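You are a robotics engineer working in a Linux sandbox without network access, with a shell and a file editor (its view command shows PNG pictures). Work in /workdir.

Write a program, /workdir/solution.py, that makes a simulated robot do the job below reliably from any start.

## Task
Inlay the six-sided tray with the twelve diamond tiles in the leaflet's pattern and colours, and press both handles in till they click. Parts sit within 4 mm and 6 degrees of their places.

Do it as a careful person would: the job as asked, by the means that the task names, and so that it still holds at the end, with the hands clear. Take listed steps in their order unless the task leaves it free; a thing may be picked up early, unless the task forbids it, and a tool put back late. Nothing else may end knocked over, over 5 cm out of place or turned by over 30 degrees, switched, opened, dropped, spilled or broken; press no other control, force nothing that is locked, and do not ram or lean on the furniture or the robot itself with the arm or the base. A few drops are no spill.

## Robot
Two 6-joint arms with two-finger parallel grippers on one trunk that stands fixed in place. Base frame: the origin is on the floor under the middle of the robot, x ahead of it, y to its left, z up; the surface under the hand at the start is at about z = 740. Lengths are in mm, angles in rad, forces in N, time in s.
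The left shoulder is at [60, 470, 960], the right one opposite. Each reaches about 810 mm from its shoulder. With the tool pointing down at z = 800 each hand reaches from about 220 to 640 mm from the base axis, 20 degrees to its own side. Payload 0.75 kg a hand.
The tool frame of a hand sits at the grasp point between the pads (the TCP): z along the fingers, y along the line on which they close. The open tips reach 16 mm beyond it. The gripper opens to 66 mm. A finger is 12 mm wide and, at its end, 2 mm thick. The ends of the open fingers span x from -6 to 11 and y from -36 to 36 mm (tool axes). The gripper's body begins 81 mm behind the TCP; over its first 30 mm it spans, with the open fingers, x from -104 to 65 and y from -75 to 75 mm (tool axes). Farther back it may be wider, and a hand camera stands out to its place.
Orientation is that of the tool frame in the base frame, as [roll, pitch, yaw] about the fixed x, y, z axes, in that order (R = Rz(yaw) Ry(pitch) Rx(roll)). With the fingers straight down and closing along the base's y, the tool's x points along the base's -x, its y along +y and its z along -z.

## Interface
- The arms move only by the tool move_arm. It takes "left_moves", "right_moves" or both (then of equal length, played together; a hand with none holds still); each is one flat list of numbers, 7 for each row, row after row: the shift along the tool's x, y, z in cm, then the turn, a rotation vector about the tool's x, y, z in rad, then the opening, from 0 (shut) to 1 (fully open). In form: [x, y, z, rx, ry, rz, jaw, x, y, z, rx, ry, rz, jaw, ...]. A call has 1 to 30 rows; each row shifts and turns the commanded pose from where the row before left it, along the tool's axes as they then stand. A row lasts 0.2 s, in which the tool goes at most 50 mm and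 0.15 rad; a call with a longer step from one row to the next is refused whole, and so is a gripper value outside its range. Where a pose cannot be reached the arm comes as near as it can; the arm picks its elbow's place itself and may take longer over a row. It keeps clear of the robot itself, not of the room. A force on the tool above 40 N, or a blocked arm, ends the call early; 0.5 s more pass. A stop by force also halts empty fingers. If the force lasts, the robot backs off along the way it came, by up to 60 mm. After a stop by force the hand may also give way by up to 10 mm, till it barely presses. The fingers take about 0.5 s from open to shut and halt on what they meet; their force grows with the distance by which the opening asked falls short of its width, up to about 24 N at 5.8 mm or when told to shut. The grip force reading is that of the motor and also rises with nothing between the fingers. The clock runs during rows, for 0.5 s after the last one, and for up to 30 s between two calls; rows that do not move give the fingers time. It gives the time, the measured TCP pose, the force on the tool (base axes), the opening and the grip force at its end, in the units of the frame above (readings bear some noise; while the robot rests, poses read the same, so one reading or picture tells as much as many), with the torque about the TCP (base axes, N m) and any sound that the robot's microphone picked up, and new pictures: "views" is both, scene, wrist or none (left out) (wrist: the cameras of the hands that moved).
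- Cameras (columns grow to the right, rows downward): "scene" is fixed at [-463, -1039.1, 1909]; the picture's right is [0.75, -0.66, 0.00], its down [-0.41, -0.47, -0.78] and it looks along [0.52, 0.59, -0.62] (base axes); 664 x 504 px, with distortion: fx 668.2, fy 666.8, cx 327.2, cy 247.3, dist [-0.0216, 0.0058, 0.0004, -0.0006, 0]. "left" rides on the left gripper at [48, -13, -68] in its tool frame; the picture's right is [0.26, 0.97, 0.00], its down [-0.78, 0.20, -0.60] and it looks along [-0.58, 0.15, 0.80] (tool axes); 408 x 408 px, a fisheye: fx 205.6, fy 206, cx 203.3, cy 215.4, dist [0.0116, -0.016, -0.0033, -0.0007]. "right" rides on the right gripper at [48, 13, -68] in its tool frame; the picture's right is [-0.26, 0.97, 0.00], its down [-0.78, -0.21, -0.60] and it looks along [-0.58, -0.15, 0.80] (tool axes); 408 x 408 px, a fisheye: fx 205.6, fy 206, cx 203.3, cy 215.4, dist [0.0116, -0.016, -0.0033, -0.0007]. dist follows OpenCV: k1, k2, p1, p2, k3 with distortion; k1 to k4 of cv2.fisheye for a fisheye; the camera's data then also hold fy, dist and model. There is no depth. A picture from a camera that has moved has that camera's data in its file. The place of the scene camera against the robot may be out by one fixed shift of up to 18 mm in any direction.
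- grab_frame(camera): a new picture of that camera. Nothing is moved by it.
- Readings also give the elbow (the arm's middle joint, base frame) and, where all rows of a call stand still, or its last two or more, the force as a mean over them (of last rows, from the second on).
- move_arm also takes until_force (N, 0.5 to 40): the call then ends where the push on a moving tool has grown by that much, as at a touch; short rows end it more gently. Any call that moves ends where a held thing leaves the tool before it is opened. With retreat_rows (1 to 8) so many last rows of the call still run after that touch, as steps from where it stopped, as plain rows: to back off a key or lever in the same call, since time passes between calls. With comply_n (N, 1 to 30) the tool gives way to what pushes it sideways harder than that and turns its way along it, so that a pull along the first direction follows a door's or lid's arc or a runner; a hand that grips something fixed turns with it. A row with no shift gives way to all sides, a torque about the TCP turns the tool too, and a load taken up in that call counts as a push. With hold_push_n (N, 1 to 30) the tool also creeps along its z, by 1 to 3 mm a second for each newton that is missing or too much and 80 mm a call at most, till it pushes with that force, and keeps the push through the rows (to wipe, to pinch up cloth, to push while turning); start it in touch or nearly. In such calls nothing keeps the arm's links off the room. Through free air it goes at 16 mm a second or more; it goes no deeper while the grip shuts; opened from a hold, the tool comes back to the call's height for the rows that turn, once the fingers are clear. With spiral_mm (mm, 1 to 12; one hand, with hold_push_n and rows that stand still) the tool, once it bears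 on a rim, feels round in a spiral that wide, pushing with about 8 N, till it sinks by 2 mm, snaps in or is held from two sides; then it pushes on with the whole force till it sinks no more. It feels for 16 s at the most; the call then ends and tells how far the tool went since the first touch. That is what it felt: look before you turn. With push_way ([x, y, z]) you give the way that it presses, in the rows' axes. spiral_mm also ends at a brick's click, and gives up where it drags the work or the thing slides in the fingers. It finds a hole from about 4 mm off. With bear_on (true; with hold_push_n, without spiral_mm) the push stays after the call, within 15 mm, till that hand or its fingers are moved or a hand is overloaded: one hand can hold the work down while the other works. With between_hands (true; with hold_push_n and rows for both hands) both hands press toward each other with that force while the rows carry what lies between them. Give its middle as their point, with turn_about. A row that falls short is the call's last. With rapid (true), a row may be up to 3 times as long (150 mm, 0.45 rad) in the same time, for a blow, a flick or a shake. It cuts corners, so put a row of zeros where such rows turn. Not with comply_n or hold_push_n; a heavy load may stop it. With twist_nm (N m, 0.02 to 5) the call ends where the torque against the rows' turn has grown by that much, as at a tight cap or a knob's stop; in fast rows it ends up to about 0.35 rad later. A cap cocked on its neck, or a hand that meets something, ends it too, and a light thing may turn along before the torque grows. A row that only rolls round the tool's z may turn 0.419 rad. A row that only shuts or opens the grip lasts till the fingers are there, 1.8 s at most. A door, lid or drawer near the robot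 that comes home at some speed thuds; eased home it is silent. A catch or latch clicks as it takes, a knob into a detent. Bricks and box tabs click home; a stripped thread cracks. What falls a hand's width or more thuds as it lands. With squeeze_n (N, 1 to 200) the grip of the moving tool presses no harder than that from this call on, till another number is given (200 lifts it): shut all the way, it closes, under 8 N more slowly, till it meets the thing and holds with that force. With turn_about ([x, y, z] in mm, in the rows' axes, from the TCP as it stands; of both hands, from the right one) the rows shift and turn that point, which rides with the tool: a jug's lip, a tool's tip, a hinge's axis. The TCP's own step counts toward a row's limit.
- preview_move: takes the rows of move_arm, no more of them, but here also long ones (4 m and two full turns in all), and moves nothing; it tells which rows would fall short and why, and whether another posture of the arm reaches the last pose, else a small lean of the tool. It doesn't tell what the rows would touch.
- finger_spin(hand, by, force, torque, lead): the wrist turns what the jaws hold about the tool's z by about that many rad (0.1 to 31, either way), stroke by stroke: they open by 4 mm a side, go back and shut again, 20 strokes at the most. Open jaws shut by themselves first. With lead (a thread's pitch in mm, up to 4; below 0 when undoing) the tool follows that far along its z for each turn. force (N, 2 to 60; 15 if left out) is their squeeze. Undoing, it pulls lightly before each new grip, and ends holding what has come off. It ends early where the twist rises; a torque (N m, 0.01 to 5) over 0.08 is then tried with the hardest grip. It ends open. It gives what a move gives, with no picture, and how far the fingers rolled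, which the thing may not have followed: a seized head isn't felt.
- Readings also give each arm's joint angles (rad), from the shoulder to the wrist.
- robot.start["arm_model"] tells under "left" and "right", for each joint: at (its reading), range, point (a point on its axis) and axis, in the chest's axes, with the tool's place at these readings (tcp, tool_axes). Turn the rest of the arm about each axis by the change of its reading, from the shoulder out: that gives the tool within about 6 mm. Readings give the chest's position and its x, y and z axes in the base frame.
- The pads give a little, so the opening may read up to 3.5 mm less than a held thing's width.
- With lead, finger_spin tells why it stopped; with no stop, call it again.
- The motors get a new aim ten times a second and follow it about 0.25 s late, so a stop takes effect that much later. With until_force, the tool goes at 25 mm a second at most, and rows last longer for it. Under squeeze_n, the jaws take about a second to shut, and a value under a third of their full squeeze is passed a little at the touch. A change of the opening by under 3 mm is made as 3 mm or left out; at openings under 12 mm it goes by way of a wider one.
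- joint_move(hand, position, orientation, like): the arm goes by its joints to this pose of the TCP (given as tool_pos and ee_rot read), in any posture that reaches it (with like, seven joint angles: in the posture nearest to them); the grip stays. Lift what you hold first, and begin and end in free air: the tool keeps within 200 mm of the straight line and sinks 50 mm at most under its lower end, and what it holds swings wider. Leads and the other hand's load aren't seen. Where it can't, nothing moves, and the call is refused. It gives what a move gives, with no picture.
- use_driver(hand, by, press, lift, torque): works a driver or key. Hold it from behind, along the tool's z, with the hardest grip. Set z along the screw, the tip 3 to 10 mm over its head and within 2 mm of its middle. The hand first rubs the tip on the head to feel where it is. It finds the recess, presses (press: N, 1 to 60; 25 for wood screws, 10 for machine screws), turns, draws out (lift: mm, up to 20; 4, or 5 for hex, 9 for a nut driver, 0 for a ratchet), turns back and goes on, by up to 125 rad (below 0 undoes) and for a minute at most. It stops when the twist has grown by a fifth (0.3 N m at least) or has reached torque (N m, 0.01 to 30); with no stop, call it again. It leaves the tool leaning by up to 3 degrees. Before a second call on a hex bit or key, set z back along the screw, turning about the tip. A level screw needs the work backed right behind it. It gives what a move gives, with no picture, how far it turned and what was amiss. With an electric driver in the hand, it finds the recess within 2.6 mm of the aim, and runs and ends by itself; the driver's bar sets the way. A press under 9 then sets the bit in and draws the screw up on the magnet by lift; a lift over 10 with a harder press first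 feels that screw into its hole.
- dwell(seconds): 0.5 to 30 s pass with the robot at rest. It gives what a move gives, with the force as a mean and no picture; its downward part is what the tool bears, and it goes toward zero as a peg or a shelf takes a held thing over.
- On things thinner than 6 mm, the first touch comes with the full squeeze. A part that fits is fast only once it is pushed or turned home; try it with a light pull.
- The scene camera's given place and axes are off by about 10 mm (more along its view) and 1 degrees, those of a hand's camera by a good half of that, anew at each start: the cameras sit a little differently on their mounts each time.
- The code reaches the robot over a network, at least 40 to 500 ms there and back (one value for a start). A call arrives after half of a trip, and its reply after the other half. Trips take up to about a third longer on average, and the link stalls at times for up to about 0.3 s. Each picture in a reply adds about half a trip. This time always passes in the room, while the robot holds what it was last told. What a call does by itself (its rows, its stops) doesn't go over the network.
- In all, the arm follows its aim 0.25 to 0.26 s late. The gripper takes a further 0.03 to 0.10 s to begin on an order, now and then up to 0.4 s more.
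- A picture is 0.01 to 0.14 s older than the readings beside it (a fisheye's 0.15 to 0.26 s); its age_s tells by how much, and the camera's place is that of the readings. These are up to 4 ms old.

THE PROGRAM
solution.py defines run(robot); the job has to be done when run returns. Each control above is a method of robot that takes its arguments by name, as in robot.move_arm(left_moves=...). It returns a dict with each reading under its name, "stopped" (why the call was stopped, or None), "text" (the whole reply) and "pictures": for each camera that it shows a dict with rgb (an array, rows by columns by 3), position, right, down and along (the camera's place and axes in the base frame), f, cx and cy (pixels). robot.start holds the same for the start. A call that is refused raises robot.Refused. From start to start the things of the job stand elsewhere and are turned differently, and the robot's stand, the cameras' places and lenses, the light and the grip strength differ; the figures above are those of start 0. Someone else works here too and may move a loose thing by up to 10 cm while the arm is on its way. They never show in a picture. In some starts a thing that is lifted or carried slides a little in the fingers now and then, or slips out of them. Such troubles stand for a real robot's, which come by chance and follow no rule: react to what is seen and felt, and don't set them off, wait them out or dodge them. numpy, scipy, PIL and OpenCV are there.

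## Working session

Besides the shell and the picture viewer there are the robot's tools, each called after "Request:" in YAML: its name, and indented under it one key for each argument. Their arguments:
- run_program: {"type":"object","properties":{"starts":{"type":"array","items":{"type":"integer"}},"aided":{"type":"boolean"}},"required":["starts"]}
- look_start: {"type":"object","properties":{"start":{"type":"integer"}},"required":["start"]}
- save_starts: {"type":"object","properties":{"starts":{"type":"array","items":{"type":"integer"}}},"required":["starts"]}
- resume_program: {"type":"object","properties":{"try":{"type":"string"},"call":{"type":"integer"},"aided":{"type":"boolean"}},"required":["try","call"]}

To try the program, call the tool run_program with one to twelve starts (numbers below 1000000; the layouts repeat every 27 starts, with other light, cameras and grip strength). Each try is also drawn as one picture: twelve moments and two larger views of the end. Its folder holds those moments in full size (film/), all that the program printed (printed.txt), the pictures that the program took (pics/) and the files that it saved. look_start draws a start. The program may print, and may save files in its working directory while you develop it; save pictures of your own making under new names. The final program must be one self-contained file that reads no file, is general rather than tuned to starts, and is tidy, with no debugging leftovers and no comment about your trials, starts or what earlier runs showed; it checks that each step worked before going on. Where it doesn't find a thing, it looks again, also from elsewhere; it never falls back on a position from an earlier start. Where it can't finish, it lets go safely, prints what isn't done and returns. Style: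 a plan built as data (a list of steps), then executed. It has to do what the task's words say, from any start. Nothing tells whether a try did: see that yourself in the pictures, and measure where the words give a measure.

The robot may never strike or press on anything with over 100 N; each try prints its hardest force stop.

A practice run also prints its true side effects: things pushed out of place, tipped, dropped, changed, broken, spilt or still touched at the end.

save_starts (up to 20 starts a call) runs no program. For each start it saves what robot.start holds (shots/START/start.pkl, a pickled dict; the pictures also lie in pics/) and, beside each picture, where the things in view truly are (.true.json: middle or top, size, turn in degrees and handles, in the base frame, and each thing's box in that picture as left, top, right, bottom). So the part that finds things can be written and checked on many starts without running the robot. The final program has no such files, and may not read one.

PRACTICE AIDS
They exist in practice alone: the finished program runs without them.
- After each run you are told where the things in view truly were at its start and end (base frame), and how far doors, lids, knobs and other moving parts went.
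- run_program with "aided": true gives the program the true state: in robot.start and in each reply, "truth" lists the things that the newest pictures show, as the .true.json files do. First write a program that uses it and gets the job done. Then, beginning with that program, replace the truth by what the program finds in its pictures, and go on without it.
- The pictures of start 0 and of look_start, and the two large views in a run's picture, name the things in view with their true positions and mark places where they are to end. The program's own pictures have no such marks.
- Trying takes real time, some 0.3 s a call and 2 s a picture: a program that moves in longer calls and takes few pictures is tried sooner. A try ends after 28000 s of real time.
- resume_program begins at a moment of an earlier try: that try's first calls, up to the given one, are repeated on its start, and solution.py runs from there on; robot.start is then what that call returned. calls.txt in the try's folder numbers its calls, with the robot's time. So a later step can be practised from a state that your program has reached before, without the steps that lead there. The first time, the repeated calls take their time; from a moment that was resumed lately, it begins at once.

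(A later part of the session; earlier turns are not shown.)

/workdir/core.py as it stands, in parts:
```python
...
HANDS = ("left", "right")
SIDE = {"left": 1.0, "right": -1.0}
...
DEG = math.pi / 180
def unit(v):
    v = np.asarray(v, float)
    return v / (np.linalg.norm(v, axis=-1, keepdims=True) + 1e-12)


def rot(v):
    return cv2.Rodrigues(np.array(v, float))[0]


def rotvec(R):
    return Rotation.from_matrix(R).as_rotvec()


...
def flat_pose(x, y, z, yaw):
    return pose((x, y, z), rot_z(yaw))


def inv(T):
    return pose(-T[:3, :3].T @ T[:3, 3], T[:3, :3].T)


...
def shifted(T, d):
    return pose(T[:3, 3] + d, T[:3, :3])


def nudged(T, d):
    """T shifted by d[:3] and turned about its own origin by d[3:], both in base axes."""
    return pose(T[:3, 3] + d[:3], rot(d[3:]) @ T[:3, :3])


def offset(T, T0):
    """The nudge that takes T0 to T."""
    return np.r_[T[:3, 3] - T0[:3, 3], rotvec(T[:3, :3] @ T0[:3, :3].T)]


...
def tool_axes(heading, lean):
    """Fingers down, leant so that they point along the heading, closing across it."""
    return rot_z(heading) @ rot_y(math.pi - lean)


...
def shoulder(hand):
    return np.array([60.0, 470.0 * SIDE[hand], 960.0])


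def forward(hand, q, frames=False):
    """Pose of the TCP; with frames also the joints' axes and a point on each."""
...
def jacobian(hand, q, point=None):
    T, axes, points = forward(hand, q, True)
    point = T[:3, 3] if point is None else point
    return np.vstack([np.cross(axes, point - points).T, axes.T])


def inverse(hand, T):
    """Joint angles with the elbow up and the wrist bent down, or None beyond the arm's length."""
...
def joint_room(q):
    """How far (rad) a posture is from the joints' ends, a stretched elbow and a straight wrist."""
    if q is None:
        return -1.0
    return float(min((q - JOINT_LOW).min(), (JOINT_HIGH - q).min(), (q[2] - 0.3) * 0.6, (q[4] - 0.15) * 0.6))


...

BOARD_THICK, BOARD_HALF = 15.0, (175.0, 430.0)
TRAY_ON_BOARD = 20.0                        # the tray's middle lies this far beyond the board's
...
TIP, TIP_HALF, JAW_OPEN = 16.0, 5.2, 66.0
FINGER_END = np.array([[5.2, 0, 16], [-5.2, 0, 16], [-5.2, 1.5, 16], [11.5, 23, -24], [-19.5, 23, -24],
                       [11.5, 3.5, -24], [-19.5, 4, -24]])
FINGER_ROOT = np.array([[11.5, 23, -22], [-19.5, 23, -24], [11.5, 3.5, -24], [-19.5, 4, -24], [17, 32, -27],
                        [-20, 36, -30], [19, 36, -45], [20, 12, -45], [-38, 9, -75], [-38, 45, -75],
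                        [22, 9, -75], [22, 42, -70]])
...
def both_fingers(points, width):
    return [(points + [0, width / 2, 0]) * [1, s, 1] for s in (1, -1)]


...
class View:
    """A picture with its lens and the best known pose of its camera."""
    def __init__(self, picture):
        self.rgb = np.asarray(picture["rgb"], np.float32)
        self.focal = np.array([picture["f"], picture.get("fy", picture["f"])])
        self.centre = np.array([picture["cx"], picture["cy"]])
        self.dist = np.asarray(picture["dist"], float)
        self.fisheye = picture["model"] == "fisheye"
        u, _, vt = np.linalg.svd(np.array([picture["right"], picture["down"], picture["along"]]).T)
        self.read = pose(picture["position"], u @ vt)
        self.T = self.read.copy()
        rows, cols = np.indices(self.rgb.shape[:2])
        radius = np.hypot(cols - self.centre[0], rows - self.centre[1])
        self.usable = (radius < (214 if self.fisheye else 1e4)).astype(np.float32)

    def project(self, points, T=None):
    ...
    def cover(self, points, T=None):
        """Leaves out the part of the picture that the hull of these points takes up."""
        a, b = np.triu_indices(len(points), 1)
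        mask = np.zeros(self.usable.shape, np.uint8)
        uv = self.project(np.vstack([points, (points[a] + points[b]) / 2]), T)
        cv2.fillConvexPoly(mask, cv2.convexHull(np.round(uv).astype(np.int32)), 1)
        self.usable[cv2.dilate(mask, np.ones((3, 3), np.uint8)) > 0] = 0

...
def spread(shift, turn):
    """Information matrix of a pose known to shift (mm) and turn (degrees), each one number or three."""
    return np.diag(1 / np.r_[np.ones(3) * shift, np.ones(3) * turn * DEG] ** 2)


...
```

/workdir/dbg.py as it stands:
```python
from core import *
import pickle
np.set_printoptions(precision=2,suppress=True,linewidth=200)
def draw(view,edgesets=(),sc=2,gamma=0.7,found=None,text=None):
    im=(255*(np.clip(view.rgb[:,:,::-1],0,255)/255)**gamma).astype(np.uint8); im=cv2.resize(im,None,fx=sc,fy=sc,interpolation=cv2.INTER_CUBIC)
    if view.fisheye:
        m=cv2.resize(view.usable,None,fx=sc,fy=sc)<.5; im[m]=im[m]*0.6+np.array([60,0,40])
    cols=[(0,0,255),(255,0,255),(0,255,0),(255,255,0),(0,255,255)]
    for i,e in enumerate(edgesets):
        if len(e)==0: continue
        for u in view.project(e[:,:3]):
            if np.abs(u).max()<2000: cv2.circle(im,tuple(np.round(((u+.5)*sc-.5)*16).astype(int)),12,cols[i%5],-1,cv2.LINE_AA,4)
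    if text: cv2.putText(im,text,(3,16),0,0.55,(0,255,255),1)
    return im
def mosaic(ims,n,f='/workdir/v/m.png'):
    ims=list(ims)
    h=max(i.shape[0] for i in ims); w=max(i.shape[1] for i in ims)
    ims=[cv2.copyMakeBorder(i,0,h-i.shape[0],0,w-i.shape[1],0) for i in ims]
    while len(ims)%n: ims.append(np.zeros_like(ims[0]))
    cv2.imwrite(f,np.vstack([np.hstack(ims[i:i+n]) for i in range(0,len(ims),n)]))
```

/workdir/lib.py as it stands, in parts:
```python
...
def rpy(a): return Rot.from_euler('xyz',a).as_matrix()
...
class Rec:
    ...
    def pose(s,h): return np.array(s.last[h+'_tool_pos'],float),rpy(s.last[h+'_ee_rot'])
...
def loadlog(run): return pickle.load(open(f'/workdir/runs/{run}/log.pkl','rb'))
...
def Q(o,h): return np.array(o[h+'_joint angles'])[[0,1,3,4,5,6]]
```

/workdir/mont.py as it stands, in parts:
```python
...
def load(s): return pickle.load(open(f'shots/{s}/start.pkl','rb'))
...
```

View /workdir/v/m.png

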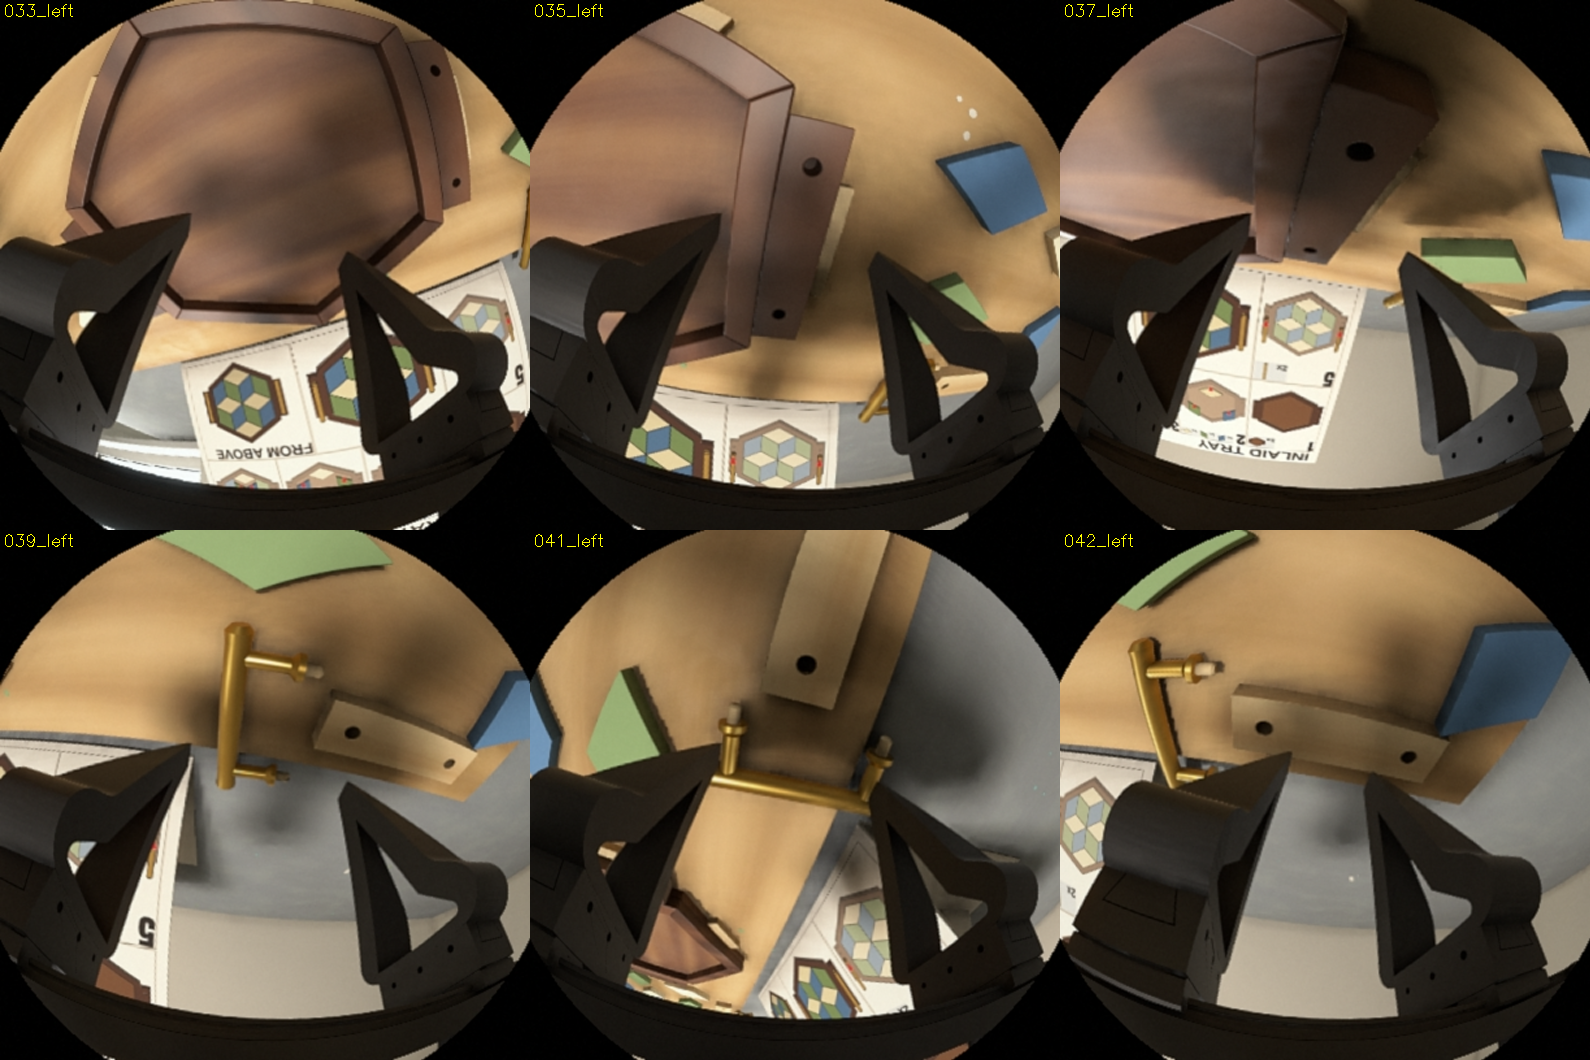

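```bash
cd /workdir && cat > t1.py <<'E'
from dbg import *
from lib import loadlog,Q,rpy
L=loadlog('007_start20'); SG={'left':np.array([-1,1,1,-1,1,-1]),'right':np.ones(6)}
for h in HANDS:
    A=[];B=[];C=[]
    for n,k,o in L:
        if n=='move_arm' and h in o['pictures']:
            v=View(o['pictures'][h]); Tp=pose(o[h+'_tool_pos'],rpy(o[h+'_ee_rot'])); Tj=forward(h,Q(o,h)*SG[h])
            A.append((Tp,Tj,v.read))
    M=inv(A[0][0])@A[0][2]
    e1=np.array([offset(inv(a)@c,M) for a,b,c in A]); e2=np.array([offset(inv(b)@c,M) for a,b,c in A]); e3=np.array([offset(a,b) for a,b,c in A])
    for e in (e1,e2,e3): print(h,e.std(0)*[1,1,1,1e3,1e3,1e3])
o=[o for n,k,o in L if n=='move_arm' and 'left' in o['pictures']][3]
print({k:v for k,v in o['pictures']['left'].items() if k!='rgb'}); print(o['text'])
E
python3 t1.py
```

```text
left [0.32 0.49 0.22 0.82 1.07 0.66]
left [0.33 0.42 0.36 1.13 1.33 0.96]
left [0.27 0.32 0.36 1.03 1.19 1.08]
right [0.35 0.56 0.2  1.11 0.74 0.58]
right [0.4  0.45 0.37 1.22 1.04 0.75]
right [0.33 0.3  0.42 0.99 0.92 1.04]
{'position': array([397.3, 281.4, 898.9]), 'right': array([-0.08,  1.  ,  0.05]), 'down': array([0.9 , 0.05, 0.44]), 'along': array([ 0.43,  0.08, -0.9 ]), 'f': 205.6, 'cx': 203.3, 'cy': 215.4, 'fy': 206.0, 'dist': array([ 0.01, -0.02, -0.  , -0.  ]), 'model': 'fisheye', 'age_s': 0.205}
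clock: 11.4
left_tool_pos: [432.0, 288.7, 822.8]
left_ee_rot: [3.138, -0.194, 2.969]
left_wrist_force: [-1.0, 1.1, -0.6]
left_mean force: [-1.61, 0.5, -0.02]
left_moment: [0.04, 0.02, -0.01]
left_width: 17.0
left_grasp_force: 0.0
left_joint angles: [0.431, 0.532, 0.0, 1.639, 0.049, 1.159, 0.234]
left_elbow: [245.0, 385.0, 1187.9]
right_tool_pos: [378.3, -330.2, 941.7]
right_ee_rot: [3.14, -0.025, -2.798]
right_wrist_force: [2.7, 1.7, -0.8]
right_mean force: [1.92, 1.12, 0.1]
right_moment: [-0.05, 0.03, -0.04]
right_width: 66.0
right_grasp_force: 0.0
right_joint angles: [0.412, 0.054, 0.0, 1.911, 0.003, 1.203, 0.066]
right_elbow: [129.0, -440.1, 1255.9]
left joints allow a turn about the tool's z of: [3.142, -2.793]
chest position: [0.0, -0.2, 960.0]
chest axes: [[1.0, 0.0, 0.0], [0.0, 1.0, 0.0], [0.0, 0.0, 1.0]]
```

```bash
cd /workdir && cat > src/e_arm.py <<'E'

# ---------------------------------------------------------------- driving the arms

JOINT_SIGN = {"left": np.array([-1, 1, 1, -1, 1, -1]), "right": np.ones(6)}
CAMERA_MOUNT = {"left": pose((47.3, -12.65, -68.5), rot((-0.5448, -0.4189, 1.2639))),
                "right": pose((47.5, 12.6, -67.7), rot((-0.4491, -0.5835, 1.7592)))}
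# Where each joint comes to rest against its command after turning back (row 0) and on (row 1).
JOINT_LAG = np.array([[6, 38, 17, 2, 3, 6], [-6, 10, 2, -3, -1, -4]]) / 1000
JOINT_SLACK = np.array([0.5, 0.6, 0.8, 1.2, 1.2, 3.0]) / 1000       # misses too small to chase

# The errors of an arm's readings: of its joints, of the hand on the wrist, of the shoulder's
# place, and a remainder at the hand that holds only near the present posture.
JOINTS, HAND, BASE, LOCAL = (slice(k, k + 6) for k in range(0, 24, 6))
ERROR_SIZE = np.r_[np.array([1.5, 0.8, 0.8, 3, 2, 2]) * DEG, [1.5] * 3, [0.6 * DEG] * 3,
                   [4] * 3, [1.2 * DEG] * 3, [0.9] * 3, [0.3 * DEG] * 3]
FINGERTIP_OFFSET = np.array([3.8, 0, -0.5, 0, 0, 0])


class Trouble(Exception):
    """A step did not work out."""


class Arm:
    """One arm, steered by its joints so that their friction can be allowed for."""

    def __init__(self, rig, hand, first):
        self.rig, self.hand, self.side = rig, hand, SIDE[hand]
        self.part = slice(first, first + len(ERROR_SIZE))
        self.mount = CAMERA_MOUNT[hand]
        self.lag, self.way = JOINT_LAG.copy(), np.zeros(6, int)
        self.jaw, self.sent, self.synced = JAW_OPEN, None, False
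        self.q = self.read_joints()

    def reading(self, name):
        return self.rig.now[f"{self.hand}_{name}"]

    def read_joints(self):
        """The joint readings, sharpened by the reading of the tool's pose."""
        q = np.array(self.reading("joint angles"))[[0, 1, 3, 4, 5, 6]] * JOINT_SIGN[self.hand]
        read = pose(self.reading("tool_pos"), Rotation.from_euler("xyz", self.reading("ee_rot")).as_matrix())
        scale = 1 / np.r_[[0.25] * 3, [0.0007] * 3]
        J = jacobian(self.hand, q) * scale[:, None]
        return q + np.linalg.solve(J.T @ J + np.eye(6) / 0.0005 ** 2, J.T @ (offset(read, forward(self.hand, q)) * scale))

    def note_readings(self):
        q = self.read_joints()
        self.rig.fade(slice(self.part.start + LOCAL.start, self.part.stop), ERROR_SIZE[LOCAL],
                      math.exp(-np.linalg.norm(q - self.q) / 0.6))
        self.q = q

    def errors(self):
        """The joints' errors, and those of the base and the hand as transforms."""
        x, at = self.rig.state[self.part], pose(shoulder(self.hand))
        return x[JOINTS], nudged(at, x[BASE]) @ inv(at), nudged(np.eye(4), x[HAND] + x[LOCAL] + FINGERTIP_OFFSET)

    def tool(self, q=None):
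        """Where the hand truly is at these joint readings."""
        joints, base, hand = self.errors()
        return base @ forward(self.hand, (self.q if q is None else q) + joints) @ hand

    def solver(self):
        """A function that gives the joint readings at which the hand truly has a pose."""
        joints, base, hand = self.errors()
        base, hand = inv(base), inv(hand)

        def solve(T):
            q = inverse(self.hand, base @ T @ hand)
            return None if q is None else q - joints
        return solve

    def error_effect(self, point):
        """The nudge about a point that each of the arm's errors gives to what the hand carries."""
        def about(centre, axes):
            return np.block([[axes, np.cross(axes.T, point - centre).T], [np.zeros((3, 3)), axes]])
        T = self.tool()
        at_hand = about(T[:3, 3], T[:3, :3])
        return np.hstack([jacobian(self.hand, self.q, point), at_hand, about(shoulder(self.hand), np.eye(3)), at_hand])

    def sync(self, q):
        """Goes to a posture in free air by a call that makes the commanded pose known."""
        self.sent = q - self.lag.mean(0)
        T = forward(self.hand, self.sent)
        self.rig.call("joint_move", hand=self.hand, position=T[:3, 3].tolist(),
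                      orientation=Rotation.from_matrix(T[:3, :3]).as_euler("xyz").tolist(),
                      like=np.insert(self.sent * JOINT_SIGN[self.hand], 2, 0).tolist())
        self.synced = True

    def path_to(self, goal, pace):
        """Postures, one a row, that ease the hand to the goal with its height changing evenly."""
        start, end = forward(self.hand, self.q), forward(self.hand, goal)
        length = max(np.linalg.norm(end[:3, 3] - start[:3, 3]), 330 * np.abs(goal - self.q).max())
        count, path = math.ceil(1.5 * length / pace) + 1, []
        for t in np.arange(1, count + 1) / count:
            t = t * t * (3 - 2 * t)
            q = self.q + t * (goal - self.q)
            T = forward(self.hand, q)
            T[2, 3] = start[2, 3] + t * (end[2, 3] - start[2, 3])
            level = inverse(self.hand, T)
            path.append(level if level is not None and np.abs(level - q).max() < 0.35 else q)
        return path

    def rows_along(self, path):
        """The rows that lead the joints through these postures, each pushed by its lag."""
        rows, last, self.driven = [], self.q.copy(), np.zeros(6, bool)
        for q in path:
            turning = np.abs(q - last) > JOINT_SLACK
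            self.way[turning] = (q > last)[turning]
            last[turning] = q[turning]
            self.driven |= turning
            command = np.where(self.driven, q - self.lag[self.way, np.arange(6)], self.sent)
            T, end = forward(self.hand, self.sent), forward(self.hand, command)
            turn = rotvec(T[:3, :3].T @ end[:3, :3])
            count = math.ceil(max(np.linalg.norm(end[:3, 3] - T[:3, 3]) / 48, np.linalg.norm(turn) / 0.145, 1))
            for k in range(count):
                axes = T[:3, :3] @ rot(turn * k / count)
                rows.append([*(axes.T @ (end[:3, 3] - T[:3, 3]) / (10 * count)), *(turn / count), self.jaw / JAW_OPEN])
            self.sent = command
        return rows

    def still_row(self):
        return [0, 0, 0, 0, 0, 0, self.jaw / JAW_OPEN]

    def learn_lag(self, earlier_way, moved):
        """Takes up the lag of the joints just driven; one that kept its way shows a change of load."""
        usual = JOINT_LAG[0] - JOINT_LAG[1]
        for j in np.flatnonzero(self.driven):
            way = self.way[j]
            change = self.q[j] - self.sent[j] - self.lag[way, j]
            self.lag[way, j] += change
            if way == earlier_way[j] or moved[j] > 0.1:
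                self.lag[1 - way, j] += change
            width = np.clip(self.lag[0, j] - self.lag[1, j], 0.3 * usual[j], 1.8 * usual[j])
            self.lag[1 - way, j] = self.lag[way, j] + (width if way else -width)

    def go(self, T, pace=30.0, within=None, free=True):
        """Moves the hand to a true pose; with within (mm) it keeps correcting till it is that near."""
        for _ in range(6 if within else 1):
            self.rig.move({self: T}, pace, free)
            miss = offset(T, self.tool())
            if within and np.linalg.norm(np.r_[miss[:3], 60 * miss[3:]]) < within:
                break
            pace = min(pace, 6.0)
        return miss

    def set_jaw(self, width, **options):
        self.jaw = float(np.clip(width, 0, JAW_OPEN))
        self.rig.play({self: [self.still_row()] * 2}, **options)
        return self.reading("width")

    def look(self):
        """A new picture from the hand's camera, without the parts that the hand takes up."""
        reply = self.rig.play({self: [self.still_row()]}, views="wrist")
        view = View(reply["pictures"].get(self.hand) or self.rig.robot.grab_frame(camera=self.hand)["pictures"][self.hand])
        view.arm, view.q, view.width = self, self.q.copy(), self.reading("width")
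        self.frame(view)
        return view

    def frame(self, view):
        """Gives a view its pose and its mask by what is now known of the arm."""
        view.T, view.usable = self.tool(view.q) @ self.mount, view.lit.copy()
        view.usable[345:] = 0
        for part in both_fingers(FINGER_END, view.width) + both_fingers(FINGER_ROOT, view.width):
            view.cover(part, self.mount)


class Rig:
    """The robot, with a running estimate of its errors and of the tray's place (x, y, yaw)."""

    def __init__(self, robot):
        self.robot, self.now = robot, robot.start
        sizes = np.r_[np.zeros(3), ERROR_SIZE, ERROR_SIZE]
        self.state, self.doubt = np.zeros(len(sizes)), np.diag(sizes ** 2)
        self.arms = [Arm(self, hand, 3 + k * len(ERROR_SIZE)) for k, hand in enumerate(HANDS)]

    def fade(self, part, sizes, keep):
        self.state[part] *= keep
        self.doubt[part, :] *= keep
        self.doubt[:, part] *= keep
        self.doubt[part, part] += np.diag((1 - keep ** 2) * sizes ** 2)

    def call(self, name, **arguments):
        try:
            self.now = getattr(self.robot, name)(**arguments)
        except self.robot.Refused as refusal:
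            raise Trouble(f"a move was refused: {refusal}")
        for arm in self.arms:
            arm.note_readings()
        return self.now

    def play(self, rows, **options):
        """Plays rows, for one arm or both; a stop leaves the commanded poses unknown."""
        count = max(len(r) for r in rows.values())
        for first in range(0, count, 30):
            moves = {f"{arm.hand}_moves": np.ravel((r + [arm.still_row()] * count)[first:min(first + 30, count)]).tolist()
                     for arm, r in rows.items()}
            reply = self.call("move_arm", **moves, **options)
            if reply["stopped"]:
                for arm in rows:
                    arm.sent, arm.synced = arm.q - arm.lag.mean(0), False
                raise Trouble(f"a move was stopped: {reply['stopped']}")
        return reply

    def move(self, targets, pace=30.0, free=True):
        """Moves hands to true poses, or postures. Lags are learnt only from free moves."""
        rows, before = {}, {}
        for arm, target in targets.items():
            goal = arm.solver()(target) if target.ndim == 2 else target
            if joint_room(goal) < -0.01:
                raise Trouble(f"a pose is beyond the {arm.hand} arm's reach")
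            before[arm] = arm.way.copy(), np.abs(goal - arm.q)
            rows[arm] = arm.rows_along(arm.path_to(goal, pace)) + [arm.still_row()]
        self.play(rows)
        for arm in targets if free else ():
            arm.learn_lag(*before[arm])

    @property
    def tray(self):
        x, y, yaw = self.state[:3]
        return flat_pose(x, y, BOARD_TOP, yaw)

    def unsettle_tray(self, shift, turn):
        self.doubt[:3, :3] += np.diag(np.array([shift, shift, turn * DEG]) ** 2)

    def sighting(self, view):
        """How the tray's pose as a view gives it follows from the state, and how doubtful it is."""
        J = np.zeros((6, len(self.state)))
        J[[0, 1, 5], [0, 1, 2]] = 1
        J[:, view.arm.part] = -view.arm.error_effect(self.tray[:3, 3])
        return J, J @ self.doubt @ J.T + np.linalg.inv(spread(0.15, 0.05))

    def learn_from(self, view, fit):
        """Takes up a fit of the tray that was made with the doubt that sighting gave."""
        J, doubt = self.sighting(view)
        gain = self.doubt @ J.T @ np.linalg.inv(doubt)
        self.state += gain @ offset(fit.T, self.tray)
        self.doubt -= gain @ (doubt - np.linalg.inv(fit.info)) @ gain.T
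        view.arm.frame(view)
E
python3 - <<'E'
import re
p='/workdir/src/d_vision.py'; s=open(p).read()
s=s.replace('''        self.usable = (radius < (214 if self.fisheye else 1e4)).astype(np.float32)
''','''        self.lit = (radius < (214 if self.fisheye else 1e4)).astype(np.float32)
        self.usable = self.lit.copy()
''')
open(p,'w').write(s)
p='/workdir/src/c_shapes.py'; s=open(p).read()
s=s.replace('BOARD_THICK, BOARD_HALF = 15.0, (175.0, 430.0)','TABLE_TOP, BOARD_TOP, BOARD_HALF = 740.0, 755.0, (175.0, 430.0)')
open(p,'w').write(s)
E
cat build.sh; ./build.sh
cat > solution.py <<'E'
import sys,os,pickle
sys.path.insert(0,'/workdir')
from core import *
def viewpoint(arm,point,dist,headings=None,leans=(0,10,20,30,38)):
    solve=arm.solver(); d=np.array(point)-shoulder(arm.hand); radial=math.atan2(d[1],d[0])
    for lean in leans:
        for h in headings or [radial]:
            R=tool_axes(h,lean*DEG); T=pose(point-R@(arm.mount[:3,3]+dist*unit([-0.15,0,1])),R)
            if joint_room(solve(T))>0.06: return T
def run(robot):
    rig=Rig(robot); data=[]; np.set_printoptions(precision=2,suppress=True,linewidth=200)
    truth={}
    def upd(o):
        for t in o.get('truth',[]): truth[(t['name'],tuple(t['centre']))]=t
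    upd(robot.start)
    def shot(arm,tag):
        v=arm.look(); upd(rig.now); data.append(dict(hand=arm.hand,tag=tag,q=arm.q.copy(),width=v.width,pic=rig.now['pictures'][arm.hand],truth=rig.now.get('truth')))
    park={a:pose([400,330*a.side,980],tool_axes(-20*a.side*DEG,0)) for a in rig.arms}
    for a in sorted(rig.arms,key=lambda a:-abs(a.tool()[1,3])): a.sync(a.solver()(park[a]))
    tx,ty,_=[t for t in truth.values() if 'tray' in t['name']][0]['centre']
    for a in rig.arms:
        s=a.side
        a.go(pose([430,s*150,1000],tool_axes(-30*s*DEG,10*DEG))); shot(a,'V0')
        a.go(viewpoint(a,np.array([tx,ty+s*40,770]),230,[-60*s*DEG],(15,25,35))); shot(a,'V3')
        a.go(viewpoint(a,np.array([tx-60,ty+s*290,760]),310,[0.])); shot(a,'V1')
        a.go(viewpoint(a,np.array([tx+130,ty+s*310,760]),290,[0.],(20,30,38))); shot(a,'V2')
        mine=[t for t in truth.values() if (t['centre'][1]-ty)*s>0 and ('tile' in t['name'] or 'handle' in t['name'])]
        n=0
        for t in mine:
            c=np.array(t['centre'],float)
            if 'handle' in t['name']:
                for dist,hs in ((190,None),(150,[-35*s*DEG])):
                    T=viewpoint(a,c,dist,hs)
                    if T is not None: a.go(T); shot(a,'handle')
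            elif t['tilt']>5:
                T=viewpoint(a,c,170)
                if T is not None: a.go(T); shot(a,'tilted')
            elif n<1 and t['centre'][0]<tx:
                for k in range(4):
                    h=(t['yaw']+90+[30,-30,210,150][k])*DEG; T=pose(c+[0,0,60],tool_axes(h,15*DEG))
                    if joint_room(a.solver()(T))>0.1:
                        n+=1; m=a.go(T); print('travel',m[:3],m[3:]/DEG); shot(a,'hover')
                        for dz in (0,-15,-12,0):
                            T=shifted(T,[0,0,dz]); m=a.go(T,6); print('  step',dz,m[:3],m[3:]/DEG,a.way,(a.lag*1e3).round(0).ravel())
                        a.go(shifted(T,[0,0,60]))
                        break
        a.go(park[a])
    pickle.dump((data,list(truth.values()),robot.start['pictures']['scene']),open('data.pkl','wb'))
E
```

```text
#!/bin/sh
cd /workdir; cat src/*.py > core.py
```

Request:
run_program:
  starts: [0,7]
  aided: true

```text
start 0: the program ran to its end; ended at 96 s after 44 calls; force stops 0; side effects: none; picture: runs/008_start0/film.png
truly, at the start (base frame, mm): cream diamond tile middle [373.0, 282.0, 761.0], turned -39.0 degrees; cream diamond tile middle [622.0, -187.0, 761.0], turned 108.0 degrees; cream diamond tile middle [498.0, 377.0, 761.0], turned -88.0 degrees; cream diamond tile middle [498.0, -327.0, 761.0], turned -93.0 degrees; green diamond tile middle [488.0, -207.0, 761.0], turned -95.0 degrees; green diamond tile middle [576.0, 257.0, 761.0], turned -88.0 degrees; green diamond tile middle [601.0, -372.0, 761.0], turned 160.0 degrees; green diamond tile middle [378.0, 438.0, 761.0], turned -128.0 degrees; blue diamond tile middle [586.0, 377.0, 761.0], turned -88.0 degrees; blue diamond tile middle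 [394.0, -186.0, 761.0], turned 77.0 degrees; blue diamond tile middle [488.0, 257.0, 761.0], turned -86.0 degrees; blue diamond tile middle [381.0, -381.0, 761.0], turned 27.0 degrees; brass handle middle [698.0, 417.0, 762.0], turned -156.0 degrees; brass handle middle [714.0, -334.0, 753.0], turned 0.0 degrees; six-sided tray middle [545.0, 25.0, 765.0], turned -90.0 degrees; inlay carrying board middle [525.0, 25.0, 753.0], turned -90.0 degrees
truly, at the end (base frame, mm): cream diamond tile middle [373.0, 282.0, 761.0], turned -39.0 degrees; cream diamond tile middle [622.0, -187.0, 761.0], turned 108.0 degrees; cream diamond tile middle [498.0, 377.0, 761.0], turned -88.0 degrees; cream diamond tile middle [559.0, -274.0, 761.0], turned -95.0 degrees; green diamond tile middle [488.0, -207.0, 761.0], turned -95.0 degrees; green diamond tile middle [576.0, 257.0, 761.0], turned -88.0 degrees; green diamond tile middle [601.0, -372.0, 761.0], turned 160.0 degrees; green diamond tile middle [378.0, 438.0, 761.0], turned -128.0 degrees; blue diamond tile middle [586.0, 377.0, 761.0], turned -88.0 degrees; blue diamond tile middle [394.0, -186.0, 761.0], turned 77.0 degrees; blue diamond tile middle [488.0, 257.0, 761.0], turned -86.0 degrees; blue diamond tile middle [381.0, -381.0, 761.0], turned 27.0 degrees; brass handle middle [698.0, 417.0, 762.0], turned -156.0 degrees; brass handle middle [714.0, -334.0, 753.0], turned 0.0 degrees; six-sided tray middle [545.0, 25.0, 765.0], turned -90.0 degrees; inlay carrying board middle [525.0, 25.0, 753.0], turned -90.0 degrees
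travel [-2.94  2.3  -3.44] [1.21 1.1  0.25]
  step 0 [ 1.04 -0.18  3.2 ] [-0.45 -0.54  0.01] [0 1 0 1 1 0] [ 4. 24. 18.  2. -8.  5. -5.  7.  7. -0. -9. -5.]
  step -15 [-1.73 -0.5  -1.38] [-0.   -0.29 -0.26] [1 1 1 1 0 0] [ 4. 25. 18. -4.  3. 13.  1.  9. -2. -6. -4.  2.]
  step -12 [-1.07 -0.51 -0.28] [-0.18 -0.   -0.42] [0 1 1 1 0 0] [ 6. 28. 13. -3.  9.  8.  1. 11. -7. -6.  2. -2.]
  step 0 [ 0.18 -0.18  1.38] [0.19 0.13 0.09] [0 0 1 1 0 1] [ 7. 28. 18. -3. -1.  8.  1. 11. -3. -6. -8. -3.]
travel [-1.59  0.19 -5.  ] [-0.29  0.5  -0.01]
  step 0 [1.27 0.58 3.67] [0.33 0.13 0.21] [1 1 1 0 0 1] [ 3. 31. 17. -5.  1.  5. -4.  7.  2. -7. -1.  2.]
  step -15 [-0.09 -1.47 -0.3 ] [-0.08 -0.06  0.07] [0 1 0 1 0 0] [ 6. 32. 14. -5.  3.  9. -4.  8.  2. -6.  2.  2.]
  step -12 [-0.14 -0.26 -0.19] [-0.04 -0.07  0.03] [0 1 1 1 0 0] [ 6. 32. 14. -3.  6.  9. -4.  8.  0. -5.  4.  2.]
  step 0 [-0.24 -0.13  0.15] [-0.03 -0.03  0.03] [0 1 1 1 0 0] [ 6. 32. 13. -3.  6.  9. -4.  8. -1. -5.  5.  2.]

start 7: the program ran to its end; ended at 114 s after 48 calls; force stops 0; side effects: none; picture: runs/008_start7/film.png
truly, at the start (base frame, mm): cream diamond tile middle [300.0, 357.0, 761.0], turned -86.0 degrees; cream diamond tile middle [502.0, -91.0, 761.0], turned 16.0 degrees; cream diamond tile middle [398.0, 477.0, 761.0], turned -88.0 degrees; cream diamond tile middle [488.0, -310.0, 759.0], turned 161.0 degrees; green diamond tile middle [388.0, -107.0, 761.0], turned -95.0 degrees; green diamond tile middle [497.0, 335.0, 761.0], turned -54.0 degrees; green diamond tile middle [479.0, -201.0, 761.0], turned 90.0 degrees; green diamond tile middle [273.0, 485.0, 761.0], turned -106.0 degrees; blue diamond tile middle [530.0, 565.0, 757.0], turned 3.0 degrees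; blue diamond tile middle [300.0, -107.0, 761.0], turned -93.0 degrees; blue diamond tile middle [388.0, 357.0, 761.0], turned -86.0 degrees; blue diamond tile middle [315.0, -309.0, 760.0], turned 162.0 degrees; brass handle middle [594.0, 388.0, 762.0], turned 151.0 degrees; brass handle middle [616.0, -241.0, 754.0], turned -7.0 degrees; six-sided tray middle [445.0, 125.0, 765.0], turned -90.0 degrees; inlay carrying board middle [425.0, 125.0, 753.0], turned -90.0 degrees
truly, at the end (base frame, mm): cream diamond tile middle [300.0, 357.0, 761.0], turned -86.0 degrees; cream diamond tile middle [502.0, -91.0, 761.0], turned 16.0 degrees; cream diamond tile middle [398.0, 477.0, 761.0], turned -88.0 degrees; cream diamond tile middle [488.0, -310.0, 759.0], turned 161.0 degrees; green diamond tile middle [388.0, -107.0, 761.0], turned -95.0 degrees; green diamond tile middle [497.0, 335.0, 761.0], turned -54.0 degrees; green diamond tile middle [479.0, -201.0, 761.0], turned 90.0 degrees; green diamond tile middle [273.0, 485.0, 761.0], turned -106.0 degrees; blue diamond tile middle [530.0, 565.0, 757.0], turned 3.0 degrees; blue diamond tile middle [300.0, -107.0, 761.0], turned -93.0 degrees; blue diamond tile middle [388.0, 357.0, 761.0], turned -86.0 degrees; blue diamond tile middle [315.0, -309.0, 760.0], turned 162.0 degrees; brass handle middle [594.0, 388.0, 762.0], turned 151.0 degrees; brass handle middle [616.0, -241.0, 754.0], turned -7.0 degrees; six-sided tray middle [445.0, 125.0, 765.0], turned -90.0 degrees; inlay carrying board middle [425.0, 125.0, 753.0], turned -90.0 degrees
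travel [-1.77  2.61 -1.4 ] [0.58 0.19 0.25]
  step 0 [-0.04 -0.17 -0.01] [0.13 0.28 0.18] [0 1 1 1 1 0] [ 8. 21. 13. -5.  5. 16. -4.  3. -1. -6. -3.  2.]
  step -15 [0.4  0.5  0.65] [ 0.13  0.03 -0.13] [0 1 1 1 0 0] [ 8. 23. 15. -4.  1.  9. -4.  4.  0. -5. -3. -4.]
  step -12 [-1.51  0.32 -0.53] [ 0.43  0.16 -0.09] [1 1 1 1 0 0] [  8.  21.  14.  -8.  -5.  17.   2.   3.  -1. -10.  -9.   3.]
  step 0 [ 0.33 -0.81  0.73] [-0.25 -0.01 -0.17] [0 1 1 1 1 0] [ 7. 24. 14. -1. -5.  6.  2.  6. -0. -2. -7. -8.]
travel [ 0.63 -1.99 -3.96] [-0.51  0.35 -0.26]
  step 0 [-2.05 -0.02 -2.9 ] [-0.17  0.37 -0.05] [0 1 0 0 1 1] [ 5. 30. 17.  4.  1.  1. -5.  6.  5.  2.  0. -2.]
  step -15 [ 0.44 -0.11 -0.37] [ 0.04  0.17 -0.3 ] [1 1 1 0 0 1] [ 5. 28. 17.  1. -1. -1. -4.  4.  7. -1. -2. -4.]
  step -12 [0.94 0.46 1.76] [ 0.42 -0.15 -0.04] [0 1 1 0 0 1] [ 7. 32. 15. -3.  4.  2. -4.  9.  5. -5.  3. -1.]
  step 0 [-0.08 -0.58  0.2 ] [-0.11 -0.02  0.03] [0 0 1 1 0 0] [ 7. 33. 14. -1.  3.  2. -3.  9.  4. -3.  2. -1.]
```

```bash
cd /workdir && cp solution.py collect.py && cat > solution.py <<'E'
import sys,os,pickle
sys.path.insert(0,'/workdir')
from core import *
def run(robot):
    rig=Rig(robot); data=[]
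    park={a:pose([480,130*a.side+25,850],tool_axes(-50*a.side*DEG,15*DEG)) for a in rig.arms}
    for a in sorted(rig.arms,key=lambda a:-abs(a.tool()[1,3])): a.sync(a.solver()(park[a]))
    def step(d,n=1,hold=0):
        rows={}
        for a in rig.arms:
            r=[]
            for k in range(n):
                c=a.sent+d/n; T=forward(a.hand,a.sent); E=forward(a.hand,c)
                r.append([*(T[:3,:3].T@(E[:3,3]-T[:3,3])/10),*rotvec(T[:3,:3].T@E[:3,:3]),1.]); a.sent=c
            rows[a]=r+[a.still_row()]*hold
        rig.play(rows); data.append([(a.sent.copy(),a.q.copy(),np.array(a.reading('joint angles'))[[0,1,3,4,5,6]]*JOINT_SIGN[a.hand]) for a in rig.arms])
    u=np.array([1,-1.5,1,1,1,1])*1e-3
    for k in range(30): step(2*u)
    for k in range(30): step(-2*u)
    for k in range(6): step(0*u)
    for k in range(8): step(10*u,3,1)
    for k in range(8): step(-10*u,3,1)
    for k in range(6): step(0*u)
    for k in range(5): step(30*u,3,1); step(0*u); step(-30*u,3,1); step(0*u)
    pickle.dump(data,open('data.pkl','wb'))
E
cat > plot.py <<'E'
import cv2,numpy as np
def plot(series,w=520,h=260,title=''):
    im=np.full((h,w,3),255,np.uint8); X=np.concatenate([s[0] for s in series]); Y=np.concatenate([s[1] for s in series])
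    x0,x1,y0,y1=X.min(),X.max(),Y.min(),Y.max(); cols=[(200,0,0),(0,0,220),(0,150,0),(150,0,150),(0,150,200)]
    fx=lambda x:int(40+(x-x0)/(x1-x0+1e-9)*(w-50)); fy=lambda y:int(h-20-(y-y0)/(y1-y0+1e-9)*(h-40))
    for y in np.linspace(y0,y1,5): cv2.line(im,(40,fy(y)),(w,fy(y)),(225,225,225)); cv2.putText(im,f'{y:.1f}',(0,fy(y)+4),0,.38,(0,0,0))
    for x in np.linspace(x0,x1,5): cv2.putText(im,f'{x:.0f}',(fx(x)-10,h-4),0,.38,(0,0,0))
    for i,(x,y) in enumerate(series):
        P=np.array([[fx(a),fy(b)] for a,b in zip(x,y)],np.int32); cv2.polylines(im,[P],False,cols[i%5],1,cv2.LINE_AA)
        for p in P: cv2.circle(im,tuple(int(v) for v in p),2,cols[i%5],-1)
    cv2.putText(im,title,(50,14),0,.5,(0,0,0)); return im
E
```

```text
(no output)
```

Request:
run_program:
  starts: [20]

```text
start 20: the program ran to its end; ended at 142 s after 110 calls; force stops 0; side effects: none; picture: runs/009_start20/film.png
truly, at the start (base frame, mm): cream diamond tile middle [350.0, 257.0, 761.0], turned -86.0 degrees; cream diamond tile middle [560.0, -173.0, 761.0], turned -90.0 degrees; cream diamond tile middle [448.0, 377.0, 761.0], turned -88.0 degrees; cream diamond tile middle [448.0, -327.0, 761.0], turned -93.0 degrees; green diamond tile middle [438.0, -207.0, 761.0], turned -95.0 degrees; green diamond tile middle [522.0, 421.0, 761.0], turned 94.0 degrees; green diamond tile middle [576.0, -400.0, 761.0], turned 3.0 degrees; green diamond tile middle [339.0, 380.0, 761.0], turned 7.0 degrees; blue diamond tile middle [633.0, 446.0, 761.0], turned 18.0 degrees; blue diamond tile middle [350.0, -207.0, 761.0], turned -93.0 degrees; blue diamond tile middle [438.0, 257.0, 761.0], turned -86.0 degrees; blue diamond tile middle [333.0, -364.0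, 761.0], turned -100.0 degrees; brass handle middle [715.0, 317.0, 747.0], turned -10.0 degrees; brass handle middle [610.0, -305.0, 781.0], turned 0.0 degrees; six-sided tray middle [495.0, 25.0, 765.0], turned -90.0 degrees; inlay carrying board middle [475.0, 25.0, 753.0], turned -90.0 degrees
truly, at the end (base frame, mm): cream diamond tile middle [350.0, 257.0, 761.0], turned -86.0 degrees; cream diamond tile middle [560.0, -173.0, 761.0], turned -90.0 degrees; cream diamond tile middle [448.0, -327.0, 761.0], turned -93.0 degrees; green diamond tile middle [438.0, -207.0, 761.0], turned -95.0 degrees; green diamond tile middle [522.0, 421.0, 761.0], turned 94.0 degrees; green diamond tile middle [576.0, -400.0, 761.0], turned 3.0 degrees; green diamond tile middle [339.0, 380.0, 761.0], turned 7.0 degrees; blue diamond tile middle [633.0, 446.0, 761.0], turned 18.0 degrees; blue diamond tile middle [350.0, -207.0, 761.0], turned -93.0 degrees; blue diamond tile middle [438.0, 257.0, 761.0], turned -86.0 degrees; blue diamond tile middle [333.0, -364.0, 761.0], turned -100.0 degrees; brass handle middle [715.0, 317.0, 747.0], turned -10.0 degrees; brass handle middle [610.0, -305.0, 781.0], turned 0.0 degrees; six-sided tray middle [495.0, 25.0, 765.0], turned -90.0 degrees; inlay carrying board middle [475.0, 25.0, 753.0], turned -90.0 degrees; tray leaflet middle [780.0, -81.0, 873.0], turned -87.0 degrees
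```

```bash
cd /workdir && cat > t1.py <<'E'
from dbg import *
from plot import plot
D=np.array(pickle.load(open('runs/009_start20/data.pkl','rb')))*1e3
ims=[]
for j in range(6):
    k=np.arange(len(D)); 
    ims.append(plot([(k,D[:,0,0,j]-D[0,0,0,j]),(k,D[:,0,1,j]-D[0,0,0,j]),(k,D[:,1,1,j]-D[0,1,0,j])],title=f'joint {j} cmd, left, right',w=700,h=210))
    ims.append(plot([(k,0*k),(k,D[:,0,1,j]-D[:,0,0,j]),(k,D[:,1,1,j]-D[:,1,0,j])],title=f'lag {j}',w=700,h=210))
mosaic(ims,2)
E
python3 t1.py
```

```text
(no output)
```

View /workdir/v/m.png

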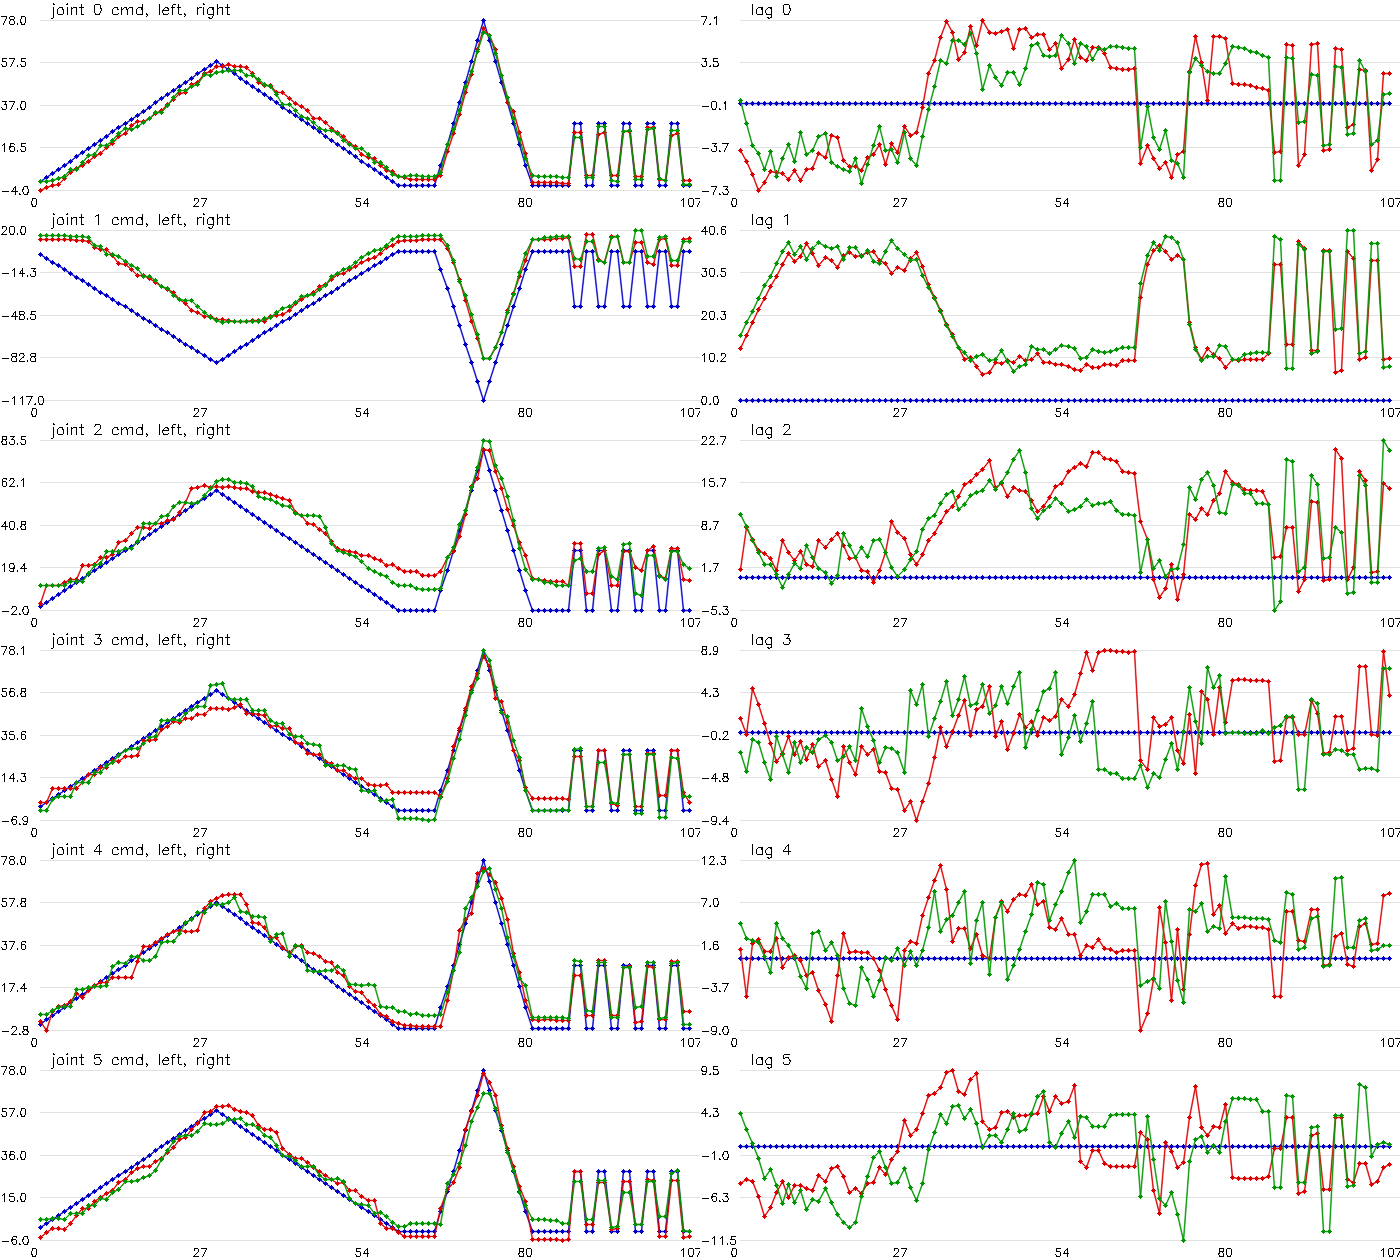

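```bash
cd /workdir && cat > t1.py <<'E'
from dbg import *
D=np.array(pickle.load(open('runs/009_start20/data.pkl','rb')))
for i,h in enumerate(HANDS):
    E=np.array([offset(forward(h,d[i,1]),forward(h,d[i,0])) for d in D])*[1,1,1,1e3,1e3,1e3]
    L=(D[:,i,1]-D[:,i,0])*1e3
    for nm,X in(('cart',E),('joint',L)):
      for lag in(1,2,4):
        d=np.vstack([X[10+lag:30]-X[10:30-lag],X[40+lag:60]-X[40:60-lag]]); print(h,nm,lag,d.std(0))
      d=np.vstack([np.diff(X[67:74],axis=0),np.diff(X[76:82],axis=0)]); print(h,nm,'3rows',d.std(0))
      d=np.vstack([np.diff(X[88::4],axis=0),np.diff(X[90::4],axis=0)]); print(h,nm,'big',d.std(0))
    d=np.vstack([np.diff(L[10:30],axis=0),np.diff(L[40:60],axis=0)]); print(np.corrcoef(d.T))
    print((D[59:66,i,1]-D[59,i,1])*1e3)
E
python3 t1.py; head -5 runs/009_start20/calls.txt | cut -c1-200;sed -n 30,33p runs/009_start20/calls.txt | cut -c1-200
```

```text
left cart 1 [0.53 0.57 0.5  2.2  2.01 1.71]
left cart 2 [0.72 0.63 0.65 2.54 3.   1.94]
left cart 4 [0.93 0.78 0.75 3.07 3.98 2.67]
left cart 3rows [0.83 0.82 0.55 3.05 3.71 3.72]
left cart big [0.8  0.63 0.7  2.39 2.08 2.04]
left joint 1 [1.08 1.5  1.98 2.09 2.54 2.02]
left joint 2 [1.22 1.9  2.89 2.19 3.75 2.62]
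left joint 4 [1.52 2.28 4.11 3.17 4.63 3.52]
left joint 3rows [2.37 1.84 3.67 3.35 5.72 4.43]
left joint big [1.64 3.11 4.2  2.24 3.27 2.8 ]
[[ 1.   -0.28  0.19 -0.48 -0.01  0.65]
 [-0.28  1.   -0.76  0.13  0.1  -0.3 ]
 [ 0.19 -0.76  1.    0.   -0.31  0.17]
 [-0.48  0.13  0.    1.    0.09 -0.35]
 [-0.01  0.1  -0.31  0.09  1.    0.25]
 [ 0.65 -0.3   0.17 -0.35  0.25  1.  ]]
[[ 0.    0.    0.    0.    0.    0.  ]
 [-0.55  0.84 -1.06  0.26 -1.17 -1.57]
 [-1.69  0.8  -1.17  0.25 -1.22 -1.94]
 [-1.78  0.59 -1.48  0.08 -1.66 -1.94]
 [-1.87  1.69 -3.16  0.05 -1.38 -1.98]
 [-1.88  1.64 -3.26  0.04 -1.39 -1.99]
 [-1.8   1.62 -3.46  0.07 -1.44 -1.97]]
right cart 1 [0.58 0.72 0.78 2.73 4.12 2.13]
right cart 2 [0.76 0.9  0.99 3.72 4.4  2.71]
right cart 4 [0.81 0.77 0.89 3.59 3.92 3.17]
right cart 3rows [1.1  0.58 0.69 4.11 4.11 2.43]
right cart big [1.05 0.54 0.8  3.99 2.26 3.45]
right joint 1 [1.33 1.83 2.22 3.26 3.65 1.92]
right joint 2 [1.61 2.4  3.35 3.68 4.47 2.86]
right joint 4 [1.56 2.57 4.18 3.86 4.81 3.45]
right joint 3rows [1.34 2.31 3.01 3.57 4.85 2.89]
right joint big [2.27 4.02 5.69 5.18 3.12 4.53]
[[ 1.    0.02 -0.17 -0.63 -0.4   0.52]
 [ 0.02  1.   -0.69  0.02  0.43 -0.15]
 [-0.17 -0.69  1.    0.15 -0.38 -0.14]
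 [-0.63  0.02  0.15  1.    0.29 -0.22]
 [-0.4   0.43 -0.38  0.29  1.    0.  ]
 [ 0.52 -0.15 -0.14 -0.22  0.    1.  ]]
[[ 0.    0.    0.    0.    0.    0.  ]
 [-0.05 -0.04 -0.14 -0.01 -0.03 -0.01]
 [ 0.15  0.15  0.18 -0.35 -1.54  1.44]
 [ 0.16  0.65 -1.25 -0.36 -1.13  1.46]
 [ 0.06  0.97 -1.86 -0.96 -1.69  1.56]
 [ 0.01  0.98 -1.9  -0.98 -1.71  1.54]
 [ 0.02  1.01 -1.98 -0.97 -1.75  1.54]]
1 1.7 s joint_move
2 3.8 s joint_move
3 4.9 s move_arm
4 6.0 s move_arm
5 7.1 s move_arm
30 35.9 s move_arm
31 37.0 s move_arm
32 38.1 s move_arm
33 39.3 s move_arm
```

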